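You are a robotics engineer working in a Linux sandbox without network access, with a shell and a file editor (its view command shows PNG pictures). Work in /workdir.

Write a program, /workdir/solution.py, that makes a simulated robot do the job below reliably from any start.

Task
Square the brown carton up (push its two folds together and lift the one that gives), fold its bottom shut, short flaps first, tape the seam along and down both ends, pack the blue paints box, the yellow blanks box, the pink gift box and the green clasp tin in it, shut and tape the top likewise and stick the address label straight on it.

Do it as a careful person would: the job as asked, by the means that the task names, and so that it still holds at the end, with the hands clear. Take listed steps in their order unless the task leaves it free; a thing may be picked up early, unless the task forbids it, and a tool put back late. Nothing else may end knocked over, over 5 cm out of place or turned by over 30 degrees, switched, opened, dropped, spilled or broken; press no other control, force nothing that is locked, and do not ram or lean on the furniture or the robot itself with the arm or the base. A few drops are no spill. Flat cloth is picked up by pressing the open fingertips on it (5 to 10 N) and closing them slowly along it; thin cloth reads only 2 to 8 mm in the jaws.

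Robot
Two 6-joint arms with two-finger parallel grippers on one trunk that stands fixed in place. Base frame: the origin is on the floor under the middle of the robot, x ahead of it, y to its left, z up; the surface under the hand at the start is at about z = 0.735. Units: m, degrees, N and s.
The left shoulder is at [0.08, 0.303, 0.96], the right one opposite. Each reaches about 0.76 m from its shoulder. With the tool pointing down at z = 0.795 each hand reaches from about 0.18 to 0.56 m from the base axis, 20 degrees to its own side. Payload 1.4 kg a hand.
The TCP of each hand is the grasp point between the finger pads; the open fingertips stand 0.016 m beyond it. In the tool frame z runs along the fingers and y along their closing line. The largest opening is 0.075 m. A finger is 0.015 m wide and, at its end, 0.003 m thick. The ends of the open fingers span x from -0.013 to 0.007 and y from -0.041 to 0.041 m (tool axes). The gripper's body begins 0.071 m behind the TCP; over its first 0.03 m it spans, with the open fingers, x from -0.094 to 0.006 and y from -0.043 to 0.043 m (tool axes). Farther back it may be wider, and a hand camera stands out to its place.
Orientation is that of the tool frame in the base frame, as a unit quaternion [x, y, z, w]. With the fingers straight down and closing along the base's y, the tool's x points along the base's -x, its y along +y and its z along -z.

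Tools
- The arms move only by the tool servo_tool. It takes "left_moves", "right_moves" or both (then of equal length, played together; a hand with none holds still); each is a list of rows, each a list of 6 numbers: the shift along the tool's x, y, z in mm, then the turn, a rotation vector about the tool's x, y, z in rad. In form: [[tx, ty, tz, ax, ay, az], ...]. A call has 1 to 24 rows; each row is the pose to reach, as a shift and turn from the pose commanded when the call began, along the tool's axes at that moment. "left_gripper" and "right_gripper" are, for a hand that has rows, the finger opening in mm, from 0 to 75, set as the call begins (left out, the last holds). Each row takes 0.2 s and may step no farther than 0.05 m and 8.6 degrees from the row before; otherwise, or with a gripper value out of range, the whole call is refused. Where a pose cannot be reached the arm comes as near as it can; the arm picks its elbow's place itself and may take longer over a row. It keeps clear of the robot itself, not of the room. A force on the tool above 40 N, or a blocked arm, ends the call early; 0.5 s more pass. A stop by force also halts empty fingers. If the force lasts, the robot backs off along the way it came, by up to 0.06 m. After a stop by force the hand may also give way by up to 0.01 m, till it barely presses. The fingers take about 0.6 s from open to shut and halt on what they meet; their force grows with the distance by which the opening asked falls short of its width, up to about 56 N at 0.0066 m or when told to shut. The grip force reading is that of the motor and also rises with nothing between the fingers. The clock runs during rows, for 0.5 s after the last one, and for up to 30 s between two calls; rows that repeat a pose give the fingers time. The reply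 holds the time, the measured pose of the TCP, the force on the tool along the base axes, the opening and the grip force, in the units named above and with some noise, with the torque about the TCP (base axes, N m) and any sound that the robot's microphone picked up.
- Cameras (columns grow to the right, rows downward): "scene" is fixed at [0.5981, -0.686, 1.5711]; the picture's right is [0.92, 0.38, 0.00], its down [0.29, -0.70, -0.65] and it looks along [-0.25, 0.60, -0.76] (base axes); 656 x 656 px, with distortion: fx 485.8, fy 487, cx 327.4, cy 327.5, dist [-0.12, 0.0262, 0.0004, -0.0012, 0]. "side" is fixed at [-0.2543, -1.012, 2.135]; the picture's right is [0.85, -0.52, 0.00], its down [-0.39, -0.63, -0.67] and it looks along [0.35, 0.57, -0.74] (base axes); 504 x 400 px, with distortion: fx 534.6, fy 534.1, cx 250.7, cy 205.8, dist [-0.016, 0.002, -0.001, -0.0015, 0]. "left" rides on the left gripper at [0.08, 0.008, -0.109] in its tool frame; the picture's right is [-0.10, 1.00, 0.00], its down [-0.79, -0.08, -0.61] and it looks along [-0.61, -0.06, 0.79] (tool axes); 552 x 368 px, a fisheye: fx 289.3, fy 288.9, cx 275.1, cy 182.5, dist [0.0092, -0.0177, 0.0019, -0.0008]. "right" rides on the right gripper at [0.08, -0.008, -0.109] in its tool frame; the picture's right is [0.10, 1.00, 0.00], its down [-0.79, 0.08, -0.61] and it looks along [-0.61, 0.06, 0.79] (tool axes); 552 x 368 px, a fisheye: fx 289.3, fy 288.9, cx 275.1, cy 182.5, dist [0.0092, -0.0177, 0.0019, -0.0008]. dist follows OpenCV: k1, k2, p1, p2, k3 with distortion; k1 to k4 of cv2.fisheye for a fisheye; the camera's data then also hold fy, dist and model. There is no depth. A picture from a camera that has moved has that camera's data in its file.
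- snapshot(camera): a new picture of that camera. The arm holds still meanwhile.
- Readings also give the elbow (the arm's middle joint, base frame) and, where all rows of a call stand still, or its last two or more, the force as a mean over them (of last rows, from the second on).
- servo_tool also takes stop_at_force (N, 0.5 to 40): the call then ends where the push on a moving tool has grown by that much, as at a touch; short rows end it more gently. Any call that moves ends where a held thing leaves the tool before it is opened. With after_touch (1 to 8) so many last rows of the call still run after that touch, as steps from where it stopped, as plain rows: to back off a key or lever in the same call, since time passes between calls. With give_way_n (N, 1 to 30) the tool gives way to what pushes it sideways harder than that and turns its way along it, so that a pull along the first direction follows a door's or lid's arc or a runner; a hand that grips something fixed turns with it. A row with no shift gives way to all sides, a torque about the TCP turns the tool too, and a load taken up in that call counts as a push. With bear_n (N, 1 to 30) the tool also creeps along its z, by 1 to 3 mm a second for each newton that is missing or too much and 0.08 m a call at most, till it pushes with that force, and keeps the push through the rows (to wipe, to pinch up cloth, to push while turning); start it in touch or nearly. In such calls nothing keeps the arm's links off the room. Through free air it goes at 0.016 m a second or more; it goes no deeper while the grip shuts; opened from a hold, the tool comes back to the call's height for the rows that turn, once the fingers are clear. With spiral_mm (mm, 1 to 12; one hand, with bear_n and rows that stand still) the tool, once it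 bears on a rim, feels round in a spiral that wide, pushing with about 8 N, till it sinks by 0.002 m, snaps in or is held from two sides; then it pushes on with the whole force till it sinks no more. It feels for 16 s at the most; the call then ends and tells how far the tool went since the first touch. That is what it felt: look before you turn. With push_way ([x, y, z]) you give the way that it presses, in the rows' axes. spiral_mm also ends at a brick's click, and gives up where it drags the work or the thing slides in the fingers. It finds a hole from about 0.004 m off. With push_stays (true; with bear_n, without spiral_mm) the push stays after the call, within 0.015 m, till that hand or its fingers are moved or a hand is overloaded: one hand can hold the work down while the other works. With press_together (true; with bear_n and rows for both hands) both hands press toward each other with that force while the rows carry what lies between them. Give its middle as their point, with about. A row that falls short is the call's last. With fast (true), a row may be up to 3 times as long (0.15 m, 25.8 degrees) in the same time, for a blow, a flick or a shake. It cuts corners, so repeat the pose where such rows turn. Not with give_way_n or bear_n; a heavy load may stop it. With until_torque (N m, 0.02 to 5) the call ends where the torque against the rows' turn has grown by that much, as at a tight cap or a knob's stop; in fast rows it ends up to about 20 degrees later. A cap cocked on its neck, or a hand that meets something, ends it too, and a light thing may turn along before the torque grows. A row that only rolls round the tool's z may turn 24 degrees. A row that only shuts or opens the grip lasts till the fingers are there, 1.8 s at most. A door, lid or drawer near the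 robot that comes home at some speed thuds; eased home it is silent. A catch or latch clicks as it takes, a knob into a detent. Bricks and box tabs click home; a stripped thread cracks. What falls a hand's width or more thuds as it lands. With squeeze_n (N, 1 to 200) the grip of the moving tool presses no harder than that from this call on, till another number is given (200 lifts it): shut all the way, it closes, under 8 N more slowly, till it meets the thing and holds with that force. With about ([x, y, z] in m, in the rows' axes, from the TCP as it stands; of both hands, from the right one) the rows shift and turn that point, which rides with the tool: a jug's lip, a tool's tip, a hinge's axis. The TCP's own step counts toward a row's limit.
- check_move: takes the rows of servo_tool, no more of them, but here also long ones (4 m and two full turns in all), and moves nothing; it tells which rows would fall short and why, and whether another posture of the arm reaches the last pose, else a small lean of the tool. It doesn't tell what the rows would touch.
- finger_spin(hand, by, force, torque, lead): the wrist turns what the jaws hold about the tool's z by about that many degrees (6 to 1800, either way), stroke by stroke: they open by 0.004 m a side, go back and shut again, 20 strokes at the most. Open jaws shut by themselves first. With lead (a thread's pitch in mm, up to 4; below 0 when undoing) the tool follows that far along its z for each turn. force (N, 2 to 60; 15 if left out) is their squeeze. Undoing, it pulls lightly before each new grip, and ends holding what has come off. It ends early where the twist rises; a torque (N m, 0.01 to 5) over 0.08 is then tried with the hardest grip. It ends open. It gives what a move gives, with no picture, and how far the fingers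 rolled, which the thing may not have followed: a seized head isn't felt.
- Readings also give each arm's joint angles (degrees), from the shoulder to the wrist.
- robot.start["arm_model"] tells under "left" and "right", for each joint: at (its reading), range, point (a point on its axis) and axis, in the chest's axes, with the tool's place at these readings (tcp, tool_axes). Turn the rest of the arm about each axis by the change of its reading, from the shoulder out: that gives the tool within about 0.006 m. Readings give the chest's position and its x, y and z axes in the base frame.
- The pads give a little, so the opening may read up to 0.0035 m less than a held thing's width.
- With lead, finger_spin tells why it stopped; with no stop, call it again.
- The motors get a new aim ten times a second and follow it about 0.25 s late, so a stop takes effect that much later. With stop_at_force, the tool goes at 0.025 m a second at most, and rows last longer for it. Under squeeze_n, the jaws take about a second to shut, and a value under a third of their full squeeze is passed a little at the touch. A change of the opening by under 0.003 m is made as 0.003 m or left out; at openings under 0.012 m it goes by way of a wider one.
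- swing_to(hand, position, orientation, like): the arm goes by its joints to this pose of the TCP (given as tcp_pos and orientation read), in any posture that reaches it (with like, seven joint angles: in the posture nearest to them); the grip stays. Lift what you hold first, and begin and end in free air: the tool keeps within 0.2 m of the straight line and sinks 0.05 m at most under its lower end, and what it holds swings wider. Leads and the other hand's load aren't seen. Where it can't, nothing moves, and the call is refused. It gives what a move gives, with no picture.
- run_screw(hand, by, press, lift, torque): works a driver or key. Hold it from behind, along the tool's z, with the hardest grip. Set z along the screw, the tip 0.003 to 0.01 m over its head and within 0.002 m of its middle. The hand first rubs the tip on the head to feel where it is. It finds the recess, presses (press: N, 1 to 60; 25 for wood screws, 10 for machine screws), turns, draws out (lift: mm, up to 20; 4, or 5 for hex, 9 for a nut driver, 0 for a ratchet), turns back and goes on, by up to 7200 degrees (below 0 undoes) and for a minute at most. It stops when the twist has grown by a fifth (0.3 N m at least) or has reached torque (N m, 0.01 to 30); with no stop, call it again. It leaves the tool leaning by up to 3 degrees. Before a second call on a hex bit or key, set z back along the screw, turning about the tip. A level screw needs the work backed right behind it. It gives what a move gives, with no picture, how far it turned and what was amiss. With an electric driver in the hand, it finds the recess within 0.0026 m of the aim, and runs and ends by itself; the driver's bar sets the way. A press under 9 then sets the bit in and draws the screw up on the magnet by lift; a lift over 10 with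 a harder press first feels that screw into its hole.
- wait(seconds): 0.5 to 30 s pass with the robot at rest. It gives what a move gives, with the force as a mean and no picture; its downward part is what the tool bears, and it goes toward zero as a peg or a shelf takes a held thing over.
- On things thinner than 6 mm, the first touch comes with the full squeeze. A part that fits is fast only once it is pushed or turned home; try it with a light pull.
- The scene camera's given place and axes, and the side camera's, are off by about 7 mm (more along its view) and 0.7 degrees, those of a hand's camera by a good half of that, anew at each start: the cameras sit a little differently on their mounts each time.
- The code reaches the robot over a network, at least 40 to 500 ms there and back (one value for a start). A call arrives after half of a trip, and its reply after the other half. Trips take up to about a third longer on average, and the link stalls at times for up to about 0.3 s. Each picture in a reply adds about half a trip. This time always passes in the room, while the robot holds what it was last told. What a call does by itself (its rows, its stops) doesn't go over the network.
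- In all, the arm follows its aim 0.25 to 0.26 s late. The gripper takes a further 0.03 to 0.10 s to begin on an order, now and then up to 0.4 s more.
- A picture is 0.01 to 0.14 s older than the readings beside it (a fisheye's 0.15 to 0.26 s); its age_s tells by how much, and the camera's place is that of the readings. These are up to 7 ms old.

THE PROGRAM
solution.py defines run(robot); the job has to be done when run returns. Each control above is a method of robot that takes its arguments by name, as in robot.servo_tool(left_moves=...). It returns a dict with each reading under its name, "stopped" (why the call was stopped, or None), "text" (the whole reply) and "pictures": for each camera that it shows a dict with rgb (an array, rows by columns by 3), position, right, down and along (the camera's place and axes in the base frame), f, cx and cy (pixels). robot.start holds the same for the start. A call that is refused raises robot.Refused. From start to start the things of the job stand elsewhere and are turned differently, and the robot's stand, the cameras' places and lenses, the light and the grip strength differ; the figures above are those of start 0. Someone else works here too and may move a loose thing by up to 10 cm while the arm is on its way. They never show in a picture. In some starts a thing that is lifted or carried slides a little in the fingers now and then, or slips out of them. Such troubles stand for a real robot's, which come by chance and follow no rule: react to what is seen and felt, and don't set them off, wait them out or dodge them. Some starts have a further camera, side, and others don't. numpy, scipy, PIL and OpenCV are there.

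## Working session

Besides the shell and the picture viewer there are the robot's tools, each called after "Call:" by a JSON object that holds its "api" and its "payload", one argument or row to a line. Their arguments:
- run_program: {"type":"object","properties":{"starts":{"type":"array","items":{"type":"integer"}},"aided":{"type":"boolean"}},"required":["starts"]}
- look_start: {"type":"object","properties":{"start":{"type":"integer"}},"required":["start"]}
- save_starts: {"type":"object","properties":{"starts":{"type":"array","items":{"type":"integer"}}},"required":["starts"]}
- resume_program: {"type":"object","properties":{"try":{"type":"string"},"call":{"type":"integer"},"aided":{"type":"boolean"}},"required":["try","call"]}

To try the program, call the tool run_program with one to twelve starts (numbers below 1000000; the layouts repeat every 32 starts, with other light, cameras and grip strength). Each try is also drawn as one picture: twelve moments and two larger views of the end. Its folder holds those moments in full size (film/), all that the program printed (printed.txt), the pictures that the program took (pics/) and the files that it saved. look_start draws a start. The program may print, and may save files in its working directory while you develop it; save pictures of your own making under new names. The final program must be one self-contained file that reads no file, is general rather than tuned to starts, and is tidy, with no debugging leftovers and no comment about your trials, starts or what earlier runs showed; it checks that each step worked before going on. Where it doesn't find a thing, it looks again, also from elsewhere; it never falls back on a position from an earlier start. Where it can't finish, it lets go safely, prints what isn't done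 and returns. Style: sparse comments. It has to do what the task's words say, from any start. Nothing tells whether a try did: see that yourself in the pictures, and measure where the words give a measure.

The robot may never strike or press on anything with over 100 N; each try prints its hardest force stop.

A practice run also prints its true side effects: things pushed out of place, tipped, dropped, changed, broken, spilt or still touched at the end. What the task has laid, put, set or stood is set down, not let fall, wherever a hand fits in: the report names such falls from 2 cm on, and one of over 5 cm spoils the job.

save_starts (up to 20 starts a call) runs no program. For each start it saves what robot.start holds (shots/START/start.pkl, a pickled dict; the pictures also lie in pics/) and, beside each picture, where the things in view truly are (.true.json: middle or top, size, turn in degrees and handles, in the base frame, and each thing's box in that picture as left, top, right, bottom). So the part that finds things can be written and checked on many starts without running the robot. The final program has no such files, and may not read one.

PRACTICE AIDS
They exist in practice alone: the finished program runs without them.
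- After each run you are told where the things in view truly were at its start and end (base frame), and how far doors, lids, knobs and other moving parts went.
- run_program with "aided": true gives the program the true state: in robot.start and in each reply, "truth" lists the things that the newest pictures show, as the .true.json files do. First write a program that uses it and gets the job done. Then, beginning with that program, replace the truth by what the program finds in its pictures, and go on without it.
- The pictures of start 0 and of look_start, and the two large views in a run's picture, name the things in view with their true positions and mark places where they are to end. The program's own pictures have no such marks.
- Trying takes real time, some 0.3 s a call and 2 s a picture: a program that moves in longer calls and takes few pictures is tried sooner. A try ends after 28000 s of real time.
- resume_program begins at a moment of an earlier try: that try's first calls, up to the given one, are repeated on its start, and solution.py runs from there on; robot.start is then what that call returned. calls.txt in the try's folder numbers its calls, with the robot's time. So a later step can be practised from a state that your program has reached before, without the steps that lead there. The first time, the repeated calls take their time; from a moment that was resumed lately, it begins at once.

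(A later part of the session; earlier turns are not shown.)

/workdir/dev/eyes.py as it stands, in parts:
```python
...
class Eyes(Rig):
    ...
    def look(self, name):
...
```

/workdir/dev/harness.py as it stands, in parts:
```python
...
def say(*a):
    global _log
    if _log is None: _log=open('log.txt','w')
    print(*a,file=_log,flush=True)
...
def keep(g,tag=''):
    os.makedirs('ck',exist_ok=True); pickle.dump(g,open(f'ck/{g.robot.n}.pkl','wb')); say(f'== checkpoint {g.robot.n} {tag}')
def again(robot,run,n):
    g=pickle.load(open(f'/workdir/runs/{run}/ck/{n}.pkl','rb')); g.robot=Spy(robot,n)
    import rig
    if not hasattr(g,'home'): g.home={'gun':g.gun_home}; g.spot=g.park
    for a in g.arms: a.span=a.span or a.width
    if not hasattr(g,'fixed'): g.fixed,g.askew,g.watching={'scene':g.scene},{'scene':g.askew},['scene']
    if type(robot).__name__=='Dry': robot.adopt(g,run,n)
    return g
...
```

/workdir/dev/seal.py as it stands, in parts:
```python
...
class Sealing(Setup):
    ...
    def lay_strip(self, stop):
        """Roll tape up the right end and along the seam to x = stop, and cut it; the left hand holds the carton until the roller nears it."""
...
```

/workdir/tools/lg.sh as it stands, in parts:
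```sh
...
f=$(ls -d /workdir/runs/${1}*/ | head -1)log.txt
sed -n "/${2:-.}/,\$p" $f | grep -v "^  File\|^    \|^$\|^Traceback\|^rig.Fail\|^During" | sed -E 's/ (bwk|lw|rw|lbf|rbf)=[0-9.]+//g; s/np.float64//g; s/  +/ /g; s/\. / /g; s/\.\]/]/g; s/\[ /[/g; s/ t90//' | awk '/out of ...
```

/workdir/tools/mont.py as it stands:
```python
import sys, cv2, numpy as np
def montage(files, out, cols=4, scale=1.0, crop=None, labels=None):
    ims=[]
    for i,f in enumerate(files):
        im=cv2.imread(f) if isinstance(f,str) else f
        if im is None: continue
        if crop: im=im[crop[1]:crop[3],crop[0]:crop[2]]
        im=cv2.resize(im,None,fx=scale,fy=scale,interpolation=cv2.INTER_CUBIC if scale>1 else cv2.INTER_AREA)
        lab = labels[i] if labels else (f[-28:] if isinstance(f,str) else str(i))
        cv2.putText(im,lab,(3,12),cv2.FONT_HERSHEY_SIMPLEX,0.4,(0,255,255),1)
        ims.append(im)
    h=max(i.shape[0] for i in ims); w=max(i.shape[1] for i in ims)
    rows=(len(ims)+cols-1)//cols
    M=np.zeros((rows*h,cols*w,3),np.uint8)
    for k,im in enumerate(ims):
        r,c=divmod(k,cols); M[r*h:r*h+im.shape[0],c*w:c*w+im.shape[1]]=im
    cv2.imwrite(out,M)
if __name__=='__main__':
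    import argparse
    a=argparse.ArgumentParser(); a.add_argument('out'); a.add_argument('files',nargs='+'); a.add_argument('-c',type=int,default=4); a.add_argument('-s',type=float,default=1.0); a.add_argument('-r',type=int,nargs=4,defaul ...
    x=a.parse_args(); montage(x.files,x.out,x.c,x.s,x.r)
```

```bash
cd /workdir; grep -B22 -m1 "a long flap does not" runs/089_start51/log.txt | cut -c1-150 | sed 's/np.float64//'; echo; grep -B22 -m1 "was blocked" runs/089_start63/log.txt | head -14| cut -c1-150| sed 's/np.float64//'; cat > solution.py <<'E'
import sys; sys.path.insert(0,'/workdir/dev')
from work import *
from harness import *
@guarded
def run(robot):
    g=again(robot,'089_start43',348)
    try: g.lay_strip(0.055)
    except Failure as e:
        say(g.robot.last['text']); g.look('scene'); g.look('right'); g.look('left')
        try: g.look('side')
        except Exception: pass
        keep(g)
E
```

```text
267 ((8.0), 34, 62) r lag [-1.  7.  5.] P [ 7.  2. -5.] l lag [ 6.  3. -4.] P [-9. -1.  1.] 
268 ((8.5), 46, 57) r lag [-2.  5.  1.] P [ 7.  2. -5.] l lag [ 5.  2. -3.] P [-8. -1.  1.] 
269 ((8.6), 58, 56) r lag [-1.  7.  3.] P [ 5.  1. -7.] l lag [ 6.  2. -3.] P [-7. -1.  1.] 
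270 ((8.8), 74, 54) r lag [-2.  7. -0.] P [ 3. -0. -7.] l lag [ 5.  2. -3.] P [-6. -0.  0.] 
271 ((8.4), 84, 59) r lag [5. 4. 4.] P [ 1.  0. -7.] l lag [ 5.  2. -2.] P [-4. -0. -0.] 
272 flat r lag [-1.  1.  2.] P [  2.   1. -12.] l lag [ 5.  2. -2.] P [-2.  1. -1.] 
273 twist l lag [ 0.  1. -1.] P [-1.  0. -1.] 
276 carton [ 0.426 -0.005] [113.  -2.  90.  93.  90.  25.] 0.92/119/0.8 0.69/74/0.7 | C[0.5, 0.032, 0.861] y113 t90 bbfk=90.5 btfk=6.9 bwk=88.3 fbf=24
277 (3, 43, 64) l lag [1. 1. 5.] P [-1. -2. -3.] r lag [ 2.  0. -1.] P [  1.   1. -11.] 
278 ((3.0), 47, 59) l lag [ 7.  2. 11.] P [ 0. -3. -6.] r lag [ 0.  0. -2.] P [  0.  -0. -11.] 
279 ((4.6), 53, 60) l lag [ 5.  1. 10.] P [-1. -3. -6.] r lag [ 1.  0. -2.] P [  1.   1. -11.] 
280 ((5.7), 55, 60) l lag [ 6.  1. 14.] P [  1.  -4. -10.] r lag [ 1.  0. -2.] P [  1.   0. -11.] 
281 ((7.4), 61, 59) l lag [ 5.  0. 11.] P [ -0.  -4. -11.] r lag [ 1.  0. -2.] P [  1.   1. -11.] 
282 ((8.7), 62, 57) l lag [ 6.  0. 14.] P [  0.  -4. -13.] r lag [ 1.  0. -2.] P [  1.   0. -11.] 
283 ((10.6), 64, 57) l lag [ 7.  1. 14.] P [  0.  -5. -15.] r lag [ 2.  0. -2.] P [  2.   1. -11.] 
284 ((11.0), 64, 57) l lag [ 7.  1. 15.] P [ -0.  -5. -15.] r lag [ 2.  0. -2.] P [  2.   1. -11.] 
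285 ((11.0), 64, 57) l lag [ 7.  1. 15.] P [  0.  -5. -15.] r lag [ 1.  0. -2.] P [  2.   1. -11.] 
286 ((11.0), 64, 57) l lag [ 7.  1. 15.] P [  0.  -5. -15.] r lag [ 1.  0. -2.] P [  2.   1. -11.] 
287 ((11.0), 64, 57) l lag [ 7.  1. 15.] P [ -0.  -5. -15.] r lag [ 1.  0. -2.] P [  2.   1. -11.] 
288 ((11.0), 65, 57) l lag [ 7.  0. 15.] P [ -0.  -5. -15.] r lag [ 1.  0. -2.] P [  2.   1. -11.] 
289 ((11.0), 64, 56) l lag [ 7.  1. 15.] P [ -0.  -5. -15.] r lag [ 1.  0. -2.] P [  2.   1. -11.] 
290 ((11.0), 64, 57) l lag [ 8.  0. 15.] P [ -0.  -5. -15.] r lag [ 2.  0. -2.] P [  2.   1. -11.] 
!! tape_end (0.055,) a long flap does not go down

631 (4, 18, 78) r lag [ 7.  7. 16.] P [ 2.  0. -0.] l lag [-2.  2. -4.] P [-3. -2. -1.] 
632 ((3.0), 32, 71) r lag [3. 5. 9.] P [ 3.  1. -3.] l lag [-2.  3. -4.] P [-2. -2. -1.] 
633 ((2.7), 45, 70) r lag [ 3.  6. 11.] P [ 3.  1. -5.] l lag [-2.  3. -4.] P [-1. -1. -1.] 
634 ((2.8), 56, 67) r lag [ 4.  7. 10.] P [ 0. -0. -5.] l lag [-1.  3. -3.] P [ 0. -1. -1.] 
635 ((3.0), 67, 62) r lag [3. 7. 8.] P [-1. -1. -5.] l lag [ 0.  5. -3.] P [ 1. -1. -1.] 
636 ((3.5), 77, 62) r lag [3. 7. 7.] P [-1. -1. -5.] l lag [-0.  4. -3.] P [ 1. -1. -2.] 
637 flat r lag [-1.  0. -0.] P [  2.   1. -11.] l lag [-0.  4. -3.] P [ 1. -1. -2.] 
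640 carton [ 0.437 -0.008] [117.   2.  90.  91.  90.  23.] 0.89/86/0.7 0.98/51/0.7 | C[0.503, 0.029, 0.787] y-64 t90 bbfk=90 btfk=90.3 bwk=87.8 ftf=23
641 (3, 42, 62) l lag [5. 1. 5.] P [-3. -2. -2.] r lag [3. 2. 1.] P [  1.   0. -10.] 
642 ((3.2), 45, 60) l lag [10.  2. 12.] P [-1. -3. -6.] r lag [2. 2. 0.] P [  0.  -0. -10.] 
643 ((4.8), 49, 59) l lag [10.  1. 11.] P [-2. -3. -7.] r lag [2. 2. 0.] P [  1.   0. -10.] 
644 ((6.3), 60, 59) l lag [ 7. -1.  7.] P [-4. -1. -6.] r lag [4. 2. 0.] P [  1.   0. -10.] 
645 ((6.7), 64, 57) l lag [ 8. -0. 12.] P [ -0.  -3. -10.] r lag [ 3.  2. -0.] P [ -0.  -0. -10.] 
646 ((8.2), 70, 53) l lag [ 8. -1.  8.] P [-3. -1. -9.] r lag [0. 1. 0.] P [  2.   1. -12.] 
```

Call:
{"api": "resume_program", "payload": {
  "try": "089_start43",
  "call": 348,
  "aided": true
}}

```text
start 43: the program ran to its end; ended at 525 s after 13 calls; force stops 0; side effects: order back bottom is still touched; order gun is still touched; picture: runs/090_start43/film.png
truly, at the start (base frame, m): brown carton middle [0.295, 0.013, 0.737], turned -86.0 degrees; blue paints box middle [0.349, 0.197, 0.754], turned -11.0 degrees; brown carton inside top [0.251, 0.01, 0.813], turned -86.0 degrees; yellow blanks box middle [0.243, 0.219, 0.752], turned 103.0 degrees; pink gift box middle [0.292, 0.339, 0.749], turned 42.0 degrees; green clasp tin middle [0.435, -0.545, 0.752], turned 89.0 degrees; address label middle [0.591, 0.17, 0.81], turned -78.0 degrees; brown carton back wall middle [0.305, -0.136, 0.746], turned to 178.0 degrees (shut 90.0, open 0.0); brown carton back bottom flap middle [0.216, -0.142, 0.746], turned to 0.0 degrees (shut 90.0, open 0.0); brown carton right wall middle [0.307, -0.172, 0.739], turned to 2.0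 degrees (shut 90.0, open 0.0); brown carton right bottom flap middle [0.222, -0.177, 0.739], turned to -0.0 degrees (shut 90.0, open 0.0); brown carton back top flap middle [0.393, -0.131, 0.746], turned to 0.0 degrees (shut 90.0, open 0.0); brown carton front bottom flap middle [0.207, 0.007, 0.737], turned to 0.0 degrees (shut 90.0, open 0.0); brown carton left wall middle [0.293, 0.048, 0.743], turned to 2.0 degrees (shut 90.0, open 0.0); brown carton left bottom flap middle [0.208, 0.043, 0.743], turned to 0.0 degrees (shut 90.0, open 0.0); brown carton right top flap middle [0.392, -0.166, 0.739], turned to -0.0 degrees (shut 90.0, open 0.0)
truly, at the end (base frame, m): brown carton middle [0.524, 0.034, 0.861], turned 115.0 degrees; blue paints box middle [0.453, 0.37, 0.754], turned 10.0 degrees; brown carton inside top [0.455, 0.002, 0.906], turned 115.0 degrees; yellow blanks box middle [0.243, 0.222, 0.752], turned 95.0 degrees; pink gift box middle [0.292, 0.339, 0.749], turned 42.0 degrees; green clasp tin middle [0.435, -0.545, 0.752], turned 89.0 degrees; address label middle [0.591, 0.17, 0.81], turned -78.0 degrees; brown carton right bottom flap middle [0.423, 0.069, 0.907], turned to 92.3 degrees (shut 90.0, open 0.0); brown carton front bottom flap middle [0.49, 0.018, 0.912], turned to 90.1 degrees (shut 90.0, open 0.0); brown carton right wall middle [0.407, 0.103, 0.861], turned to 89.7 degrees (shut 90.0, open 0.0); red tape gun middle [0.543, -0.195, 1.033], turned 114.0 degrees; brown carton back bottom flap middle [0.419, -0.014, 0.912], turned to 90.5 degrees (shut 90.0, open 0.0); brown carton back wall middle [0.385, -0.03, 0.861], turned to 90.3 degrees (shut 90.0, open 0.0); brown carton left bottom flap middle [0.485, -0.065, 0.907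], turned to 92.2 degrees (shut 90.0, open 0.0); brown carton right top flap middle [0.408, 0.104, 0.776], turned to -0.0 degrees (shut 90.0, open 0.0); brown carton front top flap middle [0.523, 0.033, 0.773], turned to 2.3 degrees (shut 90.0, open 0.0)
truly, parts that move: brown carton back wall turns from 90 (shut) to 0 (open) degrees: 178 at the start, 45 to 178 on the way, 90.3 at the end; brown carton back bottom flap turns from 90 (shut) to 0 (open) degrees: 0 at the start, -17.6 to 90.5 on the way, 90.5 at the end; brown carton right wall turns from 90 (shut) to 0 (open) degrees: 2 at the start, 2 to 135 on the way, 89.7 at the end; brown carton right bottom flap turns from 90 (shut) to 0 (open) degrees: -0 at the start, -0 to 171.5 on the way, 92.3 at the end; brown carton back top flap turns from 90 (shut) to 0 (open) degrees: 0 at the start, -0.1 to 8.6 on the way, 5.2 at the end; brown carton front bottom flap turns from 90 (shut) to 0 (open) degrees: 0 at the start, -8.5 to 90.4 on the way, 90.1 at the end; brown carton left wall turns from 90 (shut) to 0 (open) degrees: 2 at the start, 2 to 135 on the way, 89.8 at the end; brown carton left bottom flap turns from 90 (shut) to 0 (open) degrees: 0 at the start, 0 to 172 on the way, 92.2 at the end
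```

```bash
cd /workdir; grep -A40 "^STOP" runs/090_start43/log.txt | grep -iE "stop|right|leant|meet" | cut -c1-220 | head -16; python3 tools/mont.py /tmp/m.png runs/090_start43/snaps/*.png -c 2 -s 1.1
```

```text
STOP stopped in row 3 (right hand): the arm was blocked; the commanded pose is now the measured one
right_tcp_pos: [0.5349, -0.1916, 1.118]
right_orientation: [-0.049, 0.662, 0.267, 0.699]
right_ft_force: [-0.3, -0.9, -1.6]
right_moment: [0.05, -0.03, 0.08]
right_grip_width: 0.0219
right_grasp_force: 50.9
right_joint angles: [4.3, -0.1, 0.0, 125.6, -42.7, 69.4, 19.2]
right_elbow: [0.0789, -0.299, 1.224]
right joints allow a turn about the tool's z of: [90.0, -130.0]
stops so far: 1
stopped in row 3 (right hand): the arm was blocked; the commanded pose is now the measured one
```

View /tmp/m.png

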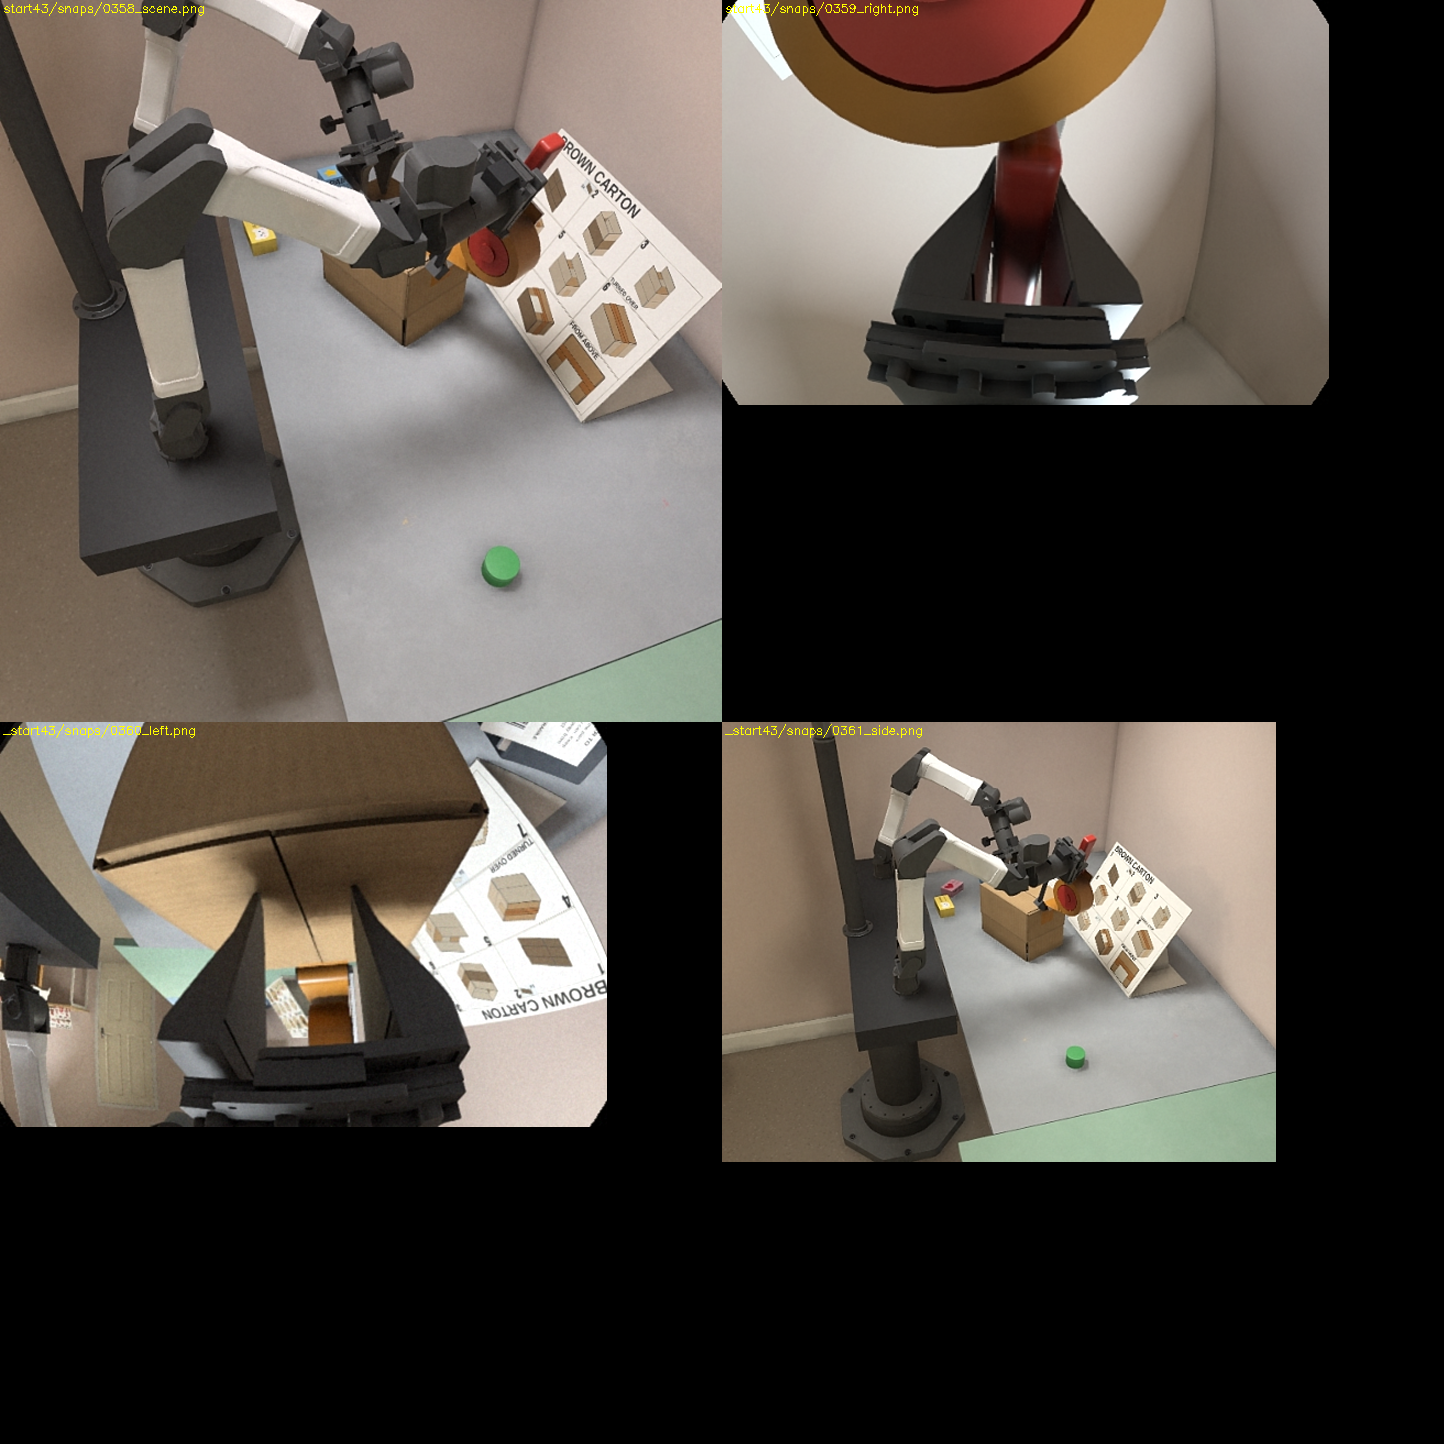

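```bash
cd /workdir && ls && wc -l dev/*.py && cat dev/rig.py
```

```text
dev
old
pics
runs
shots
solution.py
start0
tools
v
    28 dev/dbg.py
    85 dev/ex.py
   288 dev/eyes.py
   136 dev/geo.py
   266 dev/hands.py
    91 dev/harness.py
   188 dev/job.py
    50 dev/kin.py
    65 dev/plan.py
   393 dev/rig.py
    36 dev/rig0.py
   372 dev/seal.py
   236 dev/see.py
    70 dev/see0.py
   280 dev/setup.py
    90 dev/things.py
    46 dev/vt.py
   259 dev/work.py
  2979 total
from kin import *
import contextlib
import re
from scipy.spatial.distance import cdist
from harness import say  #dbg

TABLE = 0.735
DRAG, DRAG_PER_LOAD = vec(0.4, 0.34, 0.05, 0.8, 0.85, 0.8), vec(0.05, 0.15, 0.22, 0.33, 0.4, 0.3)
SAG, SAG_PER_LOAD = vec(0, 0.06, 0.1, -0.06, 0.09, 0), vec(0, -0.03, -0.06, 0.05, -0.46, 0)
STIFF = np.radians(vec(80, 80, 80, 10, 10, 10))
MOST_GIVE = 0.092
ERROR_MEAN = np.r_[np.zeros(6), 0.25, 0.15, 0.1, 0.5, 0.5, 1.0, np.zeros(2), np.zeros(5), np.zeros(6)]
ERROR_SPREAD = np.r_[1.0, 1.5, 1.5, 3, 2, 4, 0.15, 0.12, 0.1, 0.35, 0.3, 0.6, 0.8, 0.5, 7, 6, 3, 0.5, 1.0, 4, 4, 4, 0.35, 0.35, 0.35]
MM_DEG = np.r_[[1e-3] * 3, [np.pi / 180] * 3]
FREE_LOW = np.maximum(LOW + 6, (-100, -50, 35, -90, -90, -120))
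TIP, UP, NONE = vec(-0.003, 0, 0.016), vec(0, 0, 1), vec(0, 0, 0)


def tip(p, R, point=TIP):
    """The tool pose that has this point of the hand at p."""
    return frame(vec(*p) - R @ vec(*point), R)


def up(T, height):
    return shifted(T, height * UP)


class Failure(Exception):
    pass


def hand_balls(width):
    """The hand as spheres (x, y, z, radius) in the tool frame."""
    balls = [(x, y * (width / 2 + 0.0015 + 0.0125 * t), 0.014 - 0.087 * t, 0.002 + 0.0125 * t)
             for t in (0, 0.15, 0.33, 0.55, 0.8) for y in (-1, 1)
             for x in np.linspace(0.005 - 0.012 * t, -0.011 - 0.068 * t, 2 + int(3 * t))]
    balls += [(x, y, -0.088, 0.019) for x in (-0.077, -0.044, -0.011) for y in (-0.033, 0, 0.033)]
    balls += [(-0.044, 0, z, 0.038) for z in (-0.13, -0.165, -0.2)]
    return np.array(balls + [(0.085, 0, -0.115, 0.022), (0.045, 0, -0.125, 0.015), (0.015, 0, -0.13, 0.015)])


def placed(T, balls):
    return np.c_[at(T, balls[:, :3]), balls[:, 3]]


def arm_gap(a, b):
    """The gap between two arms' spheres, less what the robot keeps free by itself."""
    return (cdist(a[:, :3], b[:, :3]) - a[:, 3:] - b[:, 3]).min() - 0.02


def box_gaps(points, frames, halves):
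    d = np.abs((points - frames[:, None, :3, 3]) @ frames[:, :3, :3]) - halves[:, None]
    return (np.linalg.norm(np.maximum(d, 0), axis=2) + np.minimum(d.max(2), 0)).min(0)


def stacked(boxes):
    return [np.array(part) for part in zip(*boxes)]


def clearance(boxes, balls):
    return (box_gaps(balls[:, :3], *stacked(boxes)) - balls[:, 3]).min()


def filling(boxes):
    """Spheres that fill these boxes."""
    balls = []
    for T, half in boxes:
        r = np.clip(min(half), 0.016, 0.03)
        spans = [np.linspace(-h, h, 1 + int(np.ceil(h / 0.8 / r))) for h in np.maximum(np.subtract(half, 0.75 * r), 0)]
        points = at(T, np.stack(np.meshgrid(*spans), -1).reshape(-1, 3))
        balls.append(np.c_[points, np.full(len(points), r)])
    return np.vstack(balls)


class Space(dict):
    """What the arms keep clear of: for each name, boxes as (frame, half sizes)."""

    def boxes(self, without=()):
        trunk = [(frame((0, 0, 0.75)), (0.12, 0.42, 0.21)), (frame((0, 0, 1.2)), (0.05, 0.06, 0.4))]
        trunk += [(frame((0.06, y, z)), half) for y in (-0.3, 0.3) for z, half in ((0.815, (0.1, 0.11, 0.04)), (1, (0.05, 0.05, 0.05)))]
        return trunk + [box for name, group in self.items() if name not in without for box in group]

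    def ruler(self, without=(), table=TABLE):
        frames, halves = stacked(self.boxes(without))
        return lambda balls: (np.minimum(box_gaps(balls[:, :3], frames, halves), balls[:, 2] - table) - balls[:, 3]).min()


class Arm:
    """An arm's commanded pose and a model of where its hand truly is.

    error holds joint offsets, backlash, wrist droop, the base's misplacement and the camera's.
    """

    held, hold, span, weight, heavy, cargo, astray = None, None, 0.0, 0.0, NONE, np.zeros((0, 4)), False

    def __init__(self, name, side, reading):
        self.name, self.side = name, side
        self.error = ERROR_MEAN.copy()
        self.contact = TIP
        self.note(reading)
        self.rebase()

    def rebase(self, astray=False):
        self.way, self.push, self.astray = np.zeros(6), NONE, astray
        self.sent, self.aim = self.read, self.link(self.motor, self.way)

    def note(self, r):
        self.read = frame(r[self.name + '_tcp_pos'], Rot.from_quat(r[self.name + '_orientation']).as_matrix())
        self.motor = joints_of(self.side, r[self.name + '_joint angles'])
        self.width, self.joints = r[self.name + '_grip_width'], r[self.name + '_joint angles']
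        self.force = vec(*r[self.name + '_ft_force'])  #dbg

    def droop(self, q, e):
        _, P, A = forward(self.side, q)
        heavy = at(forward(self.side, q)[0], (-0.044, 0, -0.11))
        load = np.cross(heavy - P[3:5], (0, 0, -1))
        return np.r_[0, 0, 0, e[12:14] * np.tanh((load * A[3:5]).sum(1) / 0.02), 0]

    def stand(self, e):
        B = frame((0.06, 0.3 * self.side, 0.96))
        return B @ twist(np.r_[e[14:19], 0] * MM_DEG) @ inv(B)

    def link(self, motor, way, e=None):
        e = self.error if e is None else e
        return motor + e[:6] - e[6:12] * way + self.droop(motor, e)

    def hand(self, motor, way, e=None):
        e = self.error if e is None else e
        return self.stand(e) @ forward(self.side, self.link(motor, way, e))[0]

    @property
    def pose(self):
        return self.hand(self.motor, self.way)

    @property
    def goal(self):
        return self.stand(self.error) @ forward(self.side, self.aim)[0]

    @property
    def touch(self):
        return at(self.pose, self.contact)

    @property
    def lag(self):
        return self.touch - at(self.goal, self.contact)

    def angles(self, T):
        """The link angles for a pose; where the wrist's range ends, the upper joints keep the point of contact in place."""
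        T = inv(self.stand(self.error)) @ T
        q, low, high = inverse(self.side, T)[0], LOW + 1.5 + self.error[:6], HIGH - 1.5 + self.error[:6]
        for _ in range(3 * np.any((q < low) | (q > high))):
            q = np.clip(q, low, high)
            J, miss = self.lever(q)[:, :3], at(T, self.contact) - at(forward(self.side, q)[0], self.contact)
            q[:3] += np.degrees(np.linalg.solve(J.T @ J + 1e-3 * np.eye(3), J.T @ miss))
        return np.clip(q, low, high)

    def room(self, T):
        q, room = inverse(self.side, inv(self.stand(self.error)) @ T)
        q = q - self.error[:6]
        return min(room + 3, (q - LOW).min() - 1.5, (HIGH - q).min() - 1.5, inverse(self.side, forward(self.side, q)[0])[1] + 3)

    def within(self, T, margin=3):
        """The pose, leaned about the fingertips as little as it takes to be in reach."""
        end = at(T, TIP)
        across = rz(heading(end - (0.06, 0.3 * self.side, 0))) @ vec(0, -1, 0)
        for lean in [0] + [k * s for k in range(3, 64, 3) for s in (1, -1)]:
            S = tip(end, turn(across, lean) @ T[:3, :3])
            if self.room(S) >= margin:
                return S
        return T

    def shape(self, width=None):
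        """A function that gives the arm from its elbow on, with what it carries, as spheres for given link angles."""
        hand, stand = np.vstack([hand_balls(self.width if width is None else width), self.cargo]), self.stand(self.error)
        share = np.linspace(0, 1, 6)[:, None]

        def balls(q):
            T, P, A = forward(self.side, q)
            bend = P[2] - 0.06 * (rz(q[0]) @ ry(q[1] + q[2]))[:, 0]
            links = np.vstack([P[2], bend + (P[3] - bend) * share, (P[3] + P[4]) / 2, P[4] + 0.065 * A[4]])
            return placed(stand, np.vstack([placed(T, hand), np.c_[links, np.full(9, 0.036)]]))
        return balls

    def balls(self, T=None, width=None):
        return self.shape(width)(self.aim if T is None else self.angles(T))

    def lever(self, q, point=None):
        return jacobian(self.side, q, at(forward(self.side, q)[0], self.contact if point is None else point))[:3]

    def burden(self, q):
        """By how many degrees friction holds each joint back, and by how many its load does."""
        T, P, A = forward(self.side, q)
        middles = [(P[1] + P[2]) / 2, (P[2] + P[3]) / 2, (P[3] + P[4]) / 2, at(T, (-0.044, 0, -0.1))]
        own = sum(np.cross(p - P, (0, 0, -w)) * (np.arange(6) <= last)[:, None]
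                  for p, w, last in zip(middles, (12.8, 9.8, 3.9, 7.8), (1, 2, 3, 5)))
        own = (own * A).sum(1)
        carried = -self.lever(q, self.heavy)[2] * self.weight
        total = own + carried - self.push @ self.lever(q)
        return DRAG + DRAG_PER_LOAD * np.abs(total), SAG + SAG_PER_LOAD * own - carried / STIFF

    @property
    def pressing(self):
        """The force that the hand puts on what it touches, reckoned from how far the joints are held back."""
        drag, sag = self.burden(self.motor)
        torque = (inverse(self.side, self.sent)[0] - self.motor - sag - drag * self.way) * STIFF
        weight = 1 / (drag * STIFF + 0.15)
        return np.linalg.lstsq(self.lever(self.motor).T * weight[:, None], torque * weight, rcond=None)[0]

    def order(self, q, push=None, extra=0):
        """The pose to command so that the links come to q against friction and backlash, and push with that force."""
        self.push = self.push if push is None else push
        self.way = np.clip(self.way + (q - self.aim) / 0.25, -1, 1)
        self.aim = q
        e = self.error
        drag, sag = self.burden(q)
        motor = q - e[:6] - self.droop(q - e[:6], e) + (e[6:12] + drag) * self.way + sag + extra
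        give = self.lever(q).T @ self.push / STIFF
        motor += give * min(1, MOST_GIVE / (np.linalg.norm(self.lever(q, NONE) @ np.radians(give)) + 1e-9))
        return forward(self.side, np.clip(motor, LOW - 1, HIGH + 1))[0]


def strides(knots, pace, n=None):
    """Joint angles at even steps along these knots, with a rest at each so that no corner is cut."""
    lengths = np.array([np.max(np.abs(b - a) / vec(0.7, 0.7, 0.8, 1, 1, 1.1)) for a, b in zip(knots, knots[1:])]) + 1e-6
    counts = np.ceil(lengths / pace).astype(int)
    while counts.sum() + len(counts) - 1 < (n or 0):
        counts[np.argmax(lengths / counts)] += 1
    return [a + (b - a) * k / m for a, b, m in zip(knots, knots[1:], counts) for k in range(m + 1)][1:]


class Rig:
    def __init__(self, robot):
        self.robot, self.space, self.heard = robot, Space(), ''
        self.L, self.R = Arm('left', 1, robot.start), Arm('right', -1, robot.start)
        self.arms = (self.L, self.R)

    def call(self, name, **args):
        r = getattr(self.robot, name)(**args)
        if 'left_tcp_pos' in r:
            for arm in self.arms:
                arm.note(r)
        return r

    def other(self, arm):
        return self.R if arm is self.L else self.L

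    def send(self, orders, jaws=None, patience=4, **options):
        """Play commanded poses, given for each arm in lists of equal length; jaws gives openings."""
        rows = {arm: [arm.sent] for arm in orders}
        for poses in zip(*orders.values()):
            ends = [(rows[arm][-1], T) for arm, T in zip(orders, poses)]
            n = 1 + int(max(np.max(np.divide(apart(*pair), (0.047, 8.2))) for pair in ends))
            for arm, pair in zip(orders, ends):
                rows[arm] += [blend(*pair, (k + 1) / n) for k in range(n)]
        total = len(rows[arm]) - 1
        done = int(np.ceil(total / np.ceil(total / 24)))
        args = {arm.name + '_gripper': min(75.0, 1000.0 * width) for arm, width in (jaws or {}).items() if arm in rows}
        for arm in rows:
            steps = inv(arm.sent) @ np.array(rows[arm][1:done + 1])
            args[arm.name + '_moves'] = np.c_[steps[:, :3, 3] * 1000, rotvec(steps[:, :3, :3])].tolist()
        r = self.call('servo_tool', **args, **options)
        self.heard += ' '.join(re.findall('heard: (.*)', r['text']))
        if r['stopped']:
            say('STOP', r['stopped'])  #dbg
            for arm in self.arms:
                arm.rebase(astray=True)
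            raise Failure(r['stopped'].split(';')[0].split(': ')[-1])
        short = re.search(r'(\w+) hand out of reach\D*(\d+).*?short by ([\d.]+) m and ([\d.]+) deg', r['text'])
        done, miss = (int(short[2]), vec(short[3], short[4])) if short else (done, 0)
        for arm, (*_, before, last) in ((arm, rows[arm][:done + 1]) for arm in rows):
            arm.sent = last
            if short and short[1] == arm.name:
                arm.sent, arm.astray = blend(last, before, min(1, np.mean(miss / np.add(apart(last, before), 1e-6)))), True
        if np.any(miss > vec(0.03, 15)) or not patience:
            for arm in rows:
                arm.aim = arm.link(arm.motor, arm.way)
            raise Failure(f'the {short[1]} arm is in the way of the robot')
        if done < total:
            self.send({arm: rows[arm][done + 1:] for arm in rows}, patience=patience - bool(short), **options)

    def move(self, paths, step=0.03, swing=6.0, push=None, rows=1, **options):
        """Take the hands through true poses along straight lines, in step with each other."""
        paths = {arm: np.reshape(path, (-1, 4, 4)) for arm, path in paths.items()}
        dense = {arm: [arm.goal] for arm in paths}
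        for i in range(max(map(len, paths.values()))):
            ends = {arm: (dense[arm][-1], path[min(i, len(path) - 1)]) for arm, path in paths.items()}
            n = max(rows, 1 + int(max(np.max(np.divide(apart(*ends[arm]), (step, swing))) for arm in paths) - 1e-6))
            for arm in paths:
                dense[arm] += [blend(*ends[arm], (k + 1) / n) for k in range(n)]
        for arm in paths:
            if min(arm.room(T) for T in dense[arm][1:]) < -10:
                raise Failure(f'the {arm.name} hand cannot reach there')
        orders = {}
        for arm in paths:
            forces = np.linspace(arm.push, (push or {}).get(arm, arm.push), len(dense[arm]))
            orders[arm] = [arm.order(arm.angles(T), F) for T, F in zip(dense[arm][1:], forces[1:])]
        self.send(orders, **options)

    def route(self, arm, end, balls, other):
        """Link angles from where the arm is to end that keep clear of things and of the other arm's spheres."""
        ruler, chance = self.space.ruler(), np.random.default_rng(0)
        ends = [balls(arm.aim), balls(end)]
        gaps = [min(ruler(b), arm_gap(b, other)) for b in ends]

        def clear(q):
            b = balls(q)
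            away = [np.linalg.norm(b[0, :3] - e[0, :3]) for e in ends]
            need = min(0.028, *(g + 0.15 * d - 0.002 for g, d in zip(gaps, away)))
            return ruler(b) > need and arm_gap(b, other) > need

        def free(a, b):
            return clear(b) and all(map(clear, chance.permutation(strides([a, b], 2.5))))

        def nearest(tree, q):
            return min(tree, key=lambda branch: np.abs(branch[-1] - q).sum())

        trees, knots = ([[arm.aim]], [[end]]), [arm.aim, end] if free(arm.aim, end) else None
        for k in range(2500):
            if knots:
                break
            spread = min(15 + k / 10, 45) * vec(0.7, 0.8, 1, 1, 0.8, 0.8)
            q = arm.aim + (end - arm.aim) * chance.uniform(-0.1, 1.1) + spread * (chance.normal(size=6) - (0, 0.6, 0.4, 0, 0, 0))
            q = np.clip(q, FREE_LOW, HIGH - 6)
            branch = nearest(trees[k % 2], q)
            q = branch[-1] + (q - branch[-1]) * min(1, chance.uniform(5, 30) / np.abs(q - branch[-1]).max())
            if free(branch[-1], q):
                trees[k % 2].append(branch + [q])
                across = nearest(trees[1 - k % 2], q)
                if free(q, across[-1]):
                    knots = (branch + [q] + across[::-1])[::1 - 2 * (k % 2)]
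        for _ in range(40 if knots and len(knots) > 2 else 0):
            i, j = np.sort(chance.choice(len(knots) - 1, 2, replace=False))
            a, b = (knots[n] + (knots[n + 1] - knots[n]) * np.clip(chance.uniform(-0.5, 1.5), 0, 1) for n in (i, j))
            if free(a, b):
                knots = knots[:i + 1] + [a, b] + knots[j + 1:]
                knots = [q for q, last in zip(knots, [None] + knots) if last is None or np.abs(q - last).max() > 1e-6]
            if len(knots) == 2:
                break
        return knots

    def align(self, arm):
        """After a stop, make the pose that the robot holds as commanded known again."""
        arm.astray = False
        with contextlib.suppress(self.robot.Refused):
            self.call('swing_to', hand=arm.name, position=arm.sent[:3, 3].tolist(), like=list(arm.joints),
                      orientation=Rot.from_matrix(arm.sent[:3, :3]).as_quat().tolist())

    def travel(self, goals, jaws=None, pace=7.0):
        """Take the hands to true poses by their joints, round what is in the way."""
        for arm in goals:
            arm.push = NONE
            if arm.astray:
                self.align(arm)
        ends = {arm: arm.angles(goals[arm]) if arm in goals else arm.aim for arm in self.arms}
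        shapes = {arm: arm.shape(max(arm.width, (jaws or {}).get(arm, 0))) for arm in self.arms}
        if min(arm.room(T) for arm, T in goals.items()) < -10:
            raise Failure('a place is out of reach')
        for first, second in sorted((self.arms, self.arms[::-1]), key=lambda pair: -arm_gap(shapes[pair[0]](ends[pair[0]]), pair[1].balls())):
            knots = {arm: self.route(arm, ends[arm], shapes[arm], shapes[other](q))
                     for arm, other, q in ((first, second, second.aim), (second, first, ends[first])) if arm in goals}
            if all(knots.values()):
                break
        else:
            raise Failure('there is no free way for the hands')
        n = max(len(strides(k, pace)) for k in knots.values())
        ways = {arm: strides(k, pace, n) for arm, k in knots.items()}
        if len(ways) == 1 or all(arm_gap(*map(lambda arm, q: shapes[arm](q), ways, qs)) > 0.028 for qs in zip(*ways.values())):
            self.send({arm: [arm.order(q) for q in way] for arm, way in ways.items()}, jaws)
        else:
            for arm, k in knots.items():
                self.send({arm: [arm.order(q) for q in strides(k, pace)]}, jaws)

    def settle(self, *arms, tolerance=0.003):
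        """Let free hands come to rest, and nudge them once if they stand off their goals."""
        self.send({arm: [arm.sent] for arm in arms})
        orders = {}
        for arm in arms:
            if apart(arm.pose, arm.goal)[0] > tolerance:
                miss = np.clip(arm.aim - arm.link(arm.motor, arm.way), -1.5, 1.5)
                miss *= np.abs(miss) > vec(0.2, 0.2, 0.25, 0.4, 0.5, 1)
                extra = np.where(miss * arm.way > 0, miss, 0)
                arm.way = np.where(miss == 0, arm.way, np.sign(miss))
                orders[arm] = [arm.order(arm.aim, extra=extra)] * 2
        if orders:
            self.send(orders)

    def grip(self, arm, width, squeeze=200, rows=2):
        self.send({arm: [arm.sent] * rows}, {arm: width}, squeeze_n=squeeze)
        return arm.width

    def bear(self, push, rows=2):
        """Change the forces with which the hands push where they are."""
        self.move({arm: arm.goal for arm in push}, push=push, rows=rows)
```

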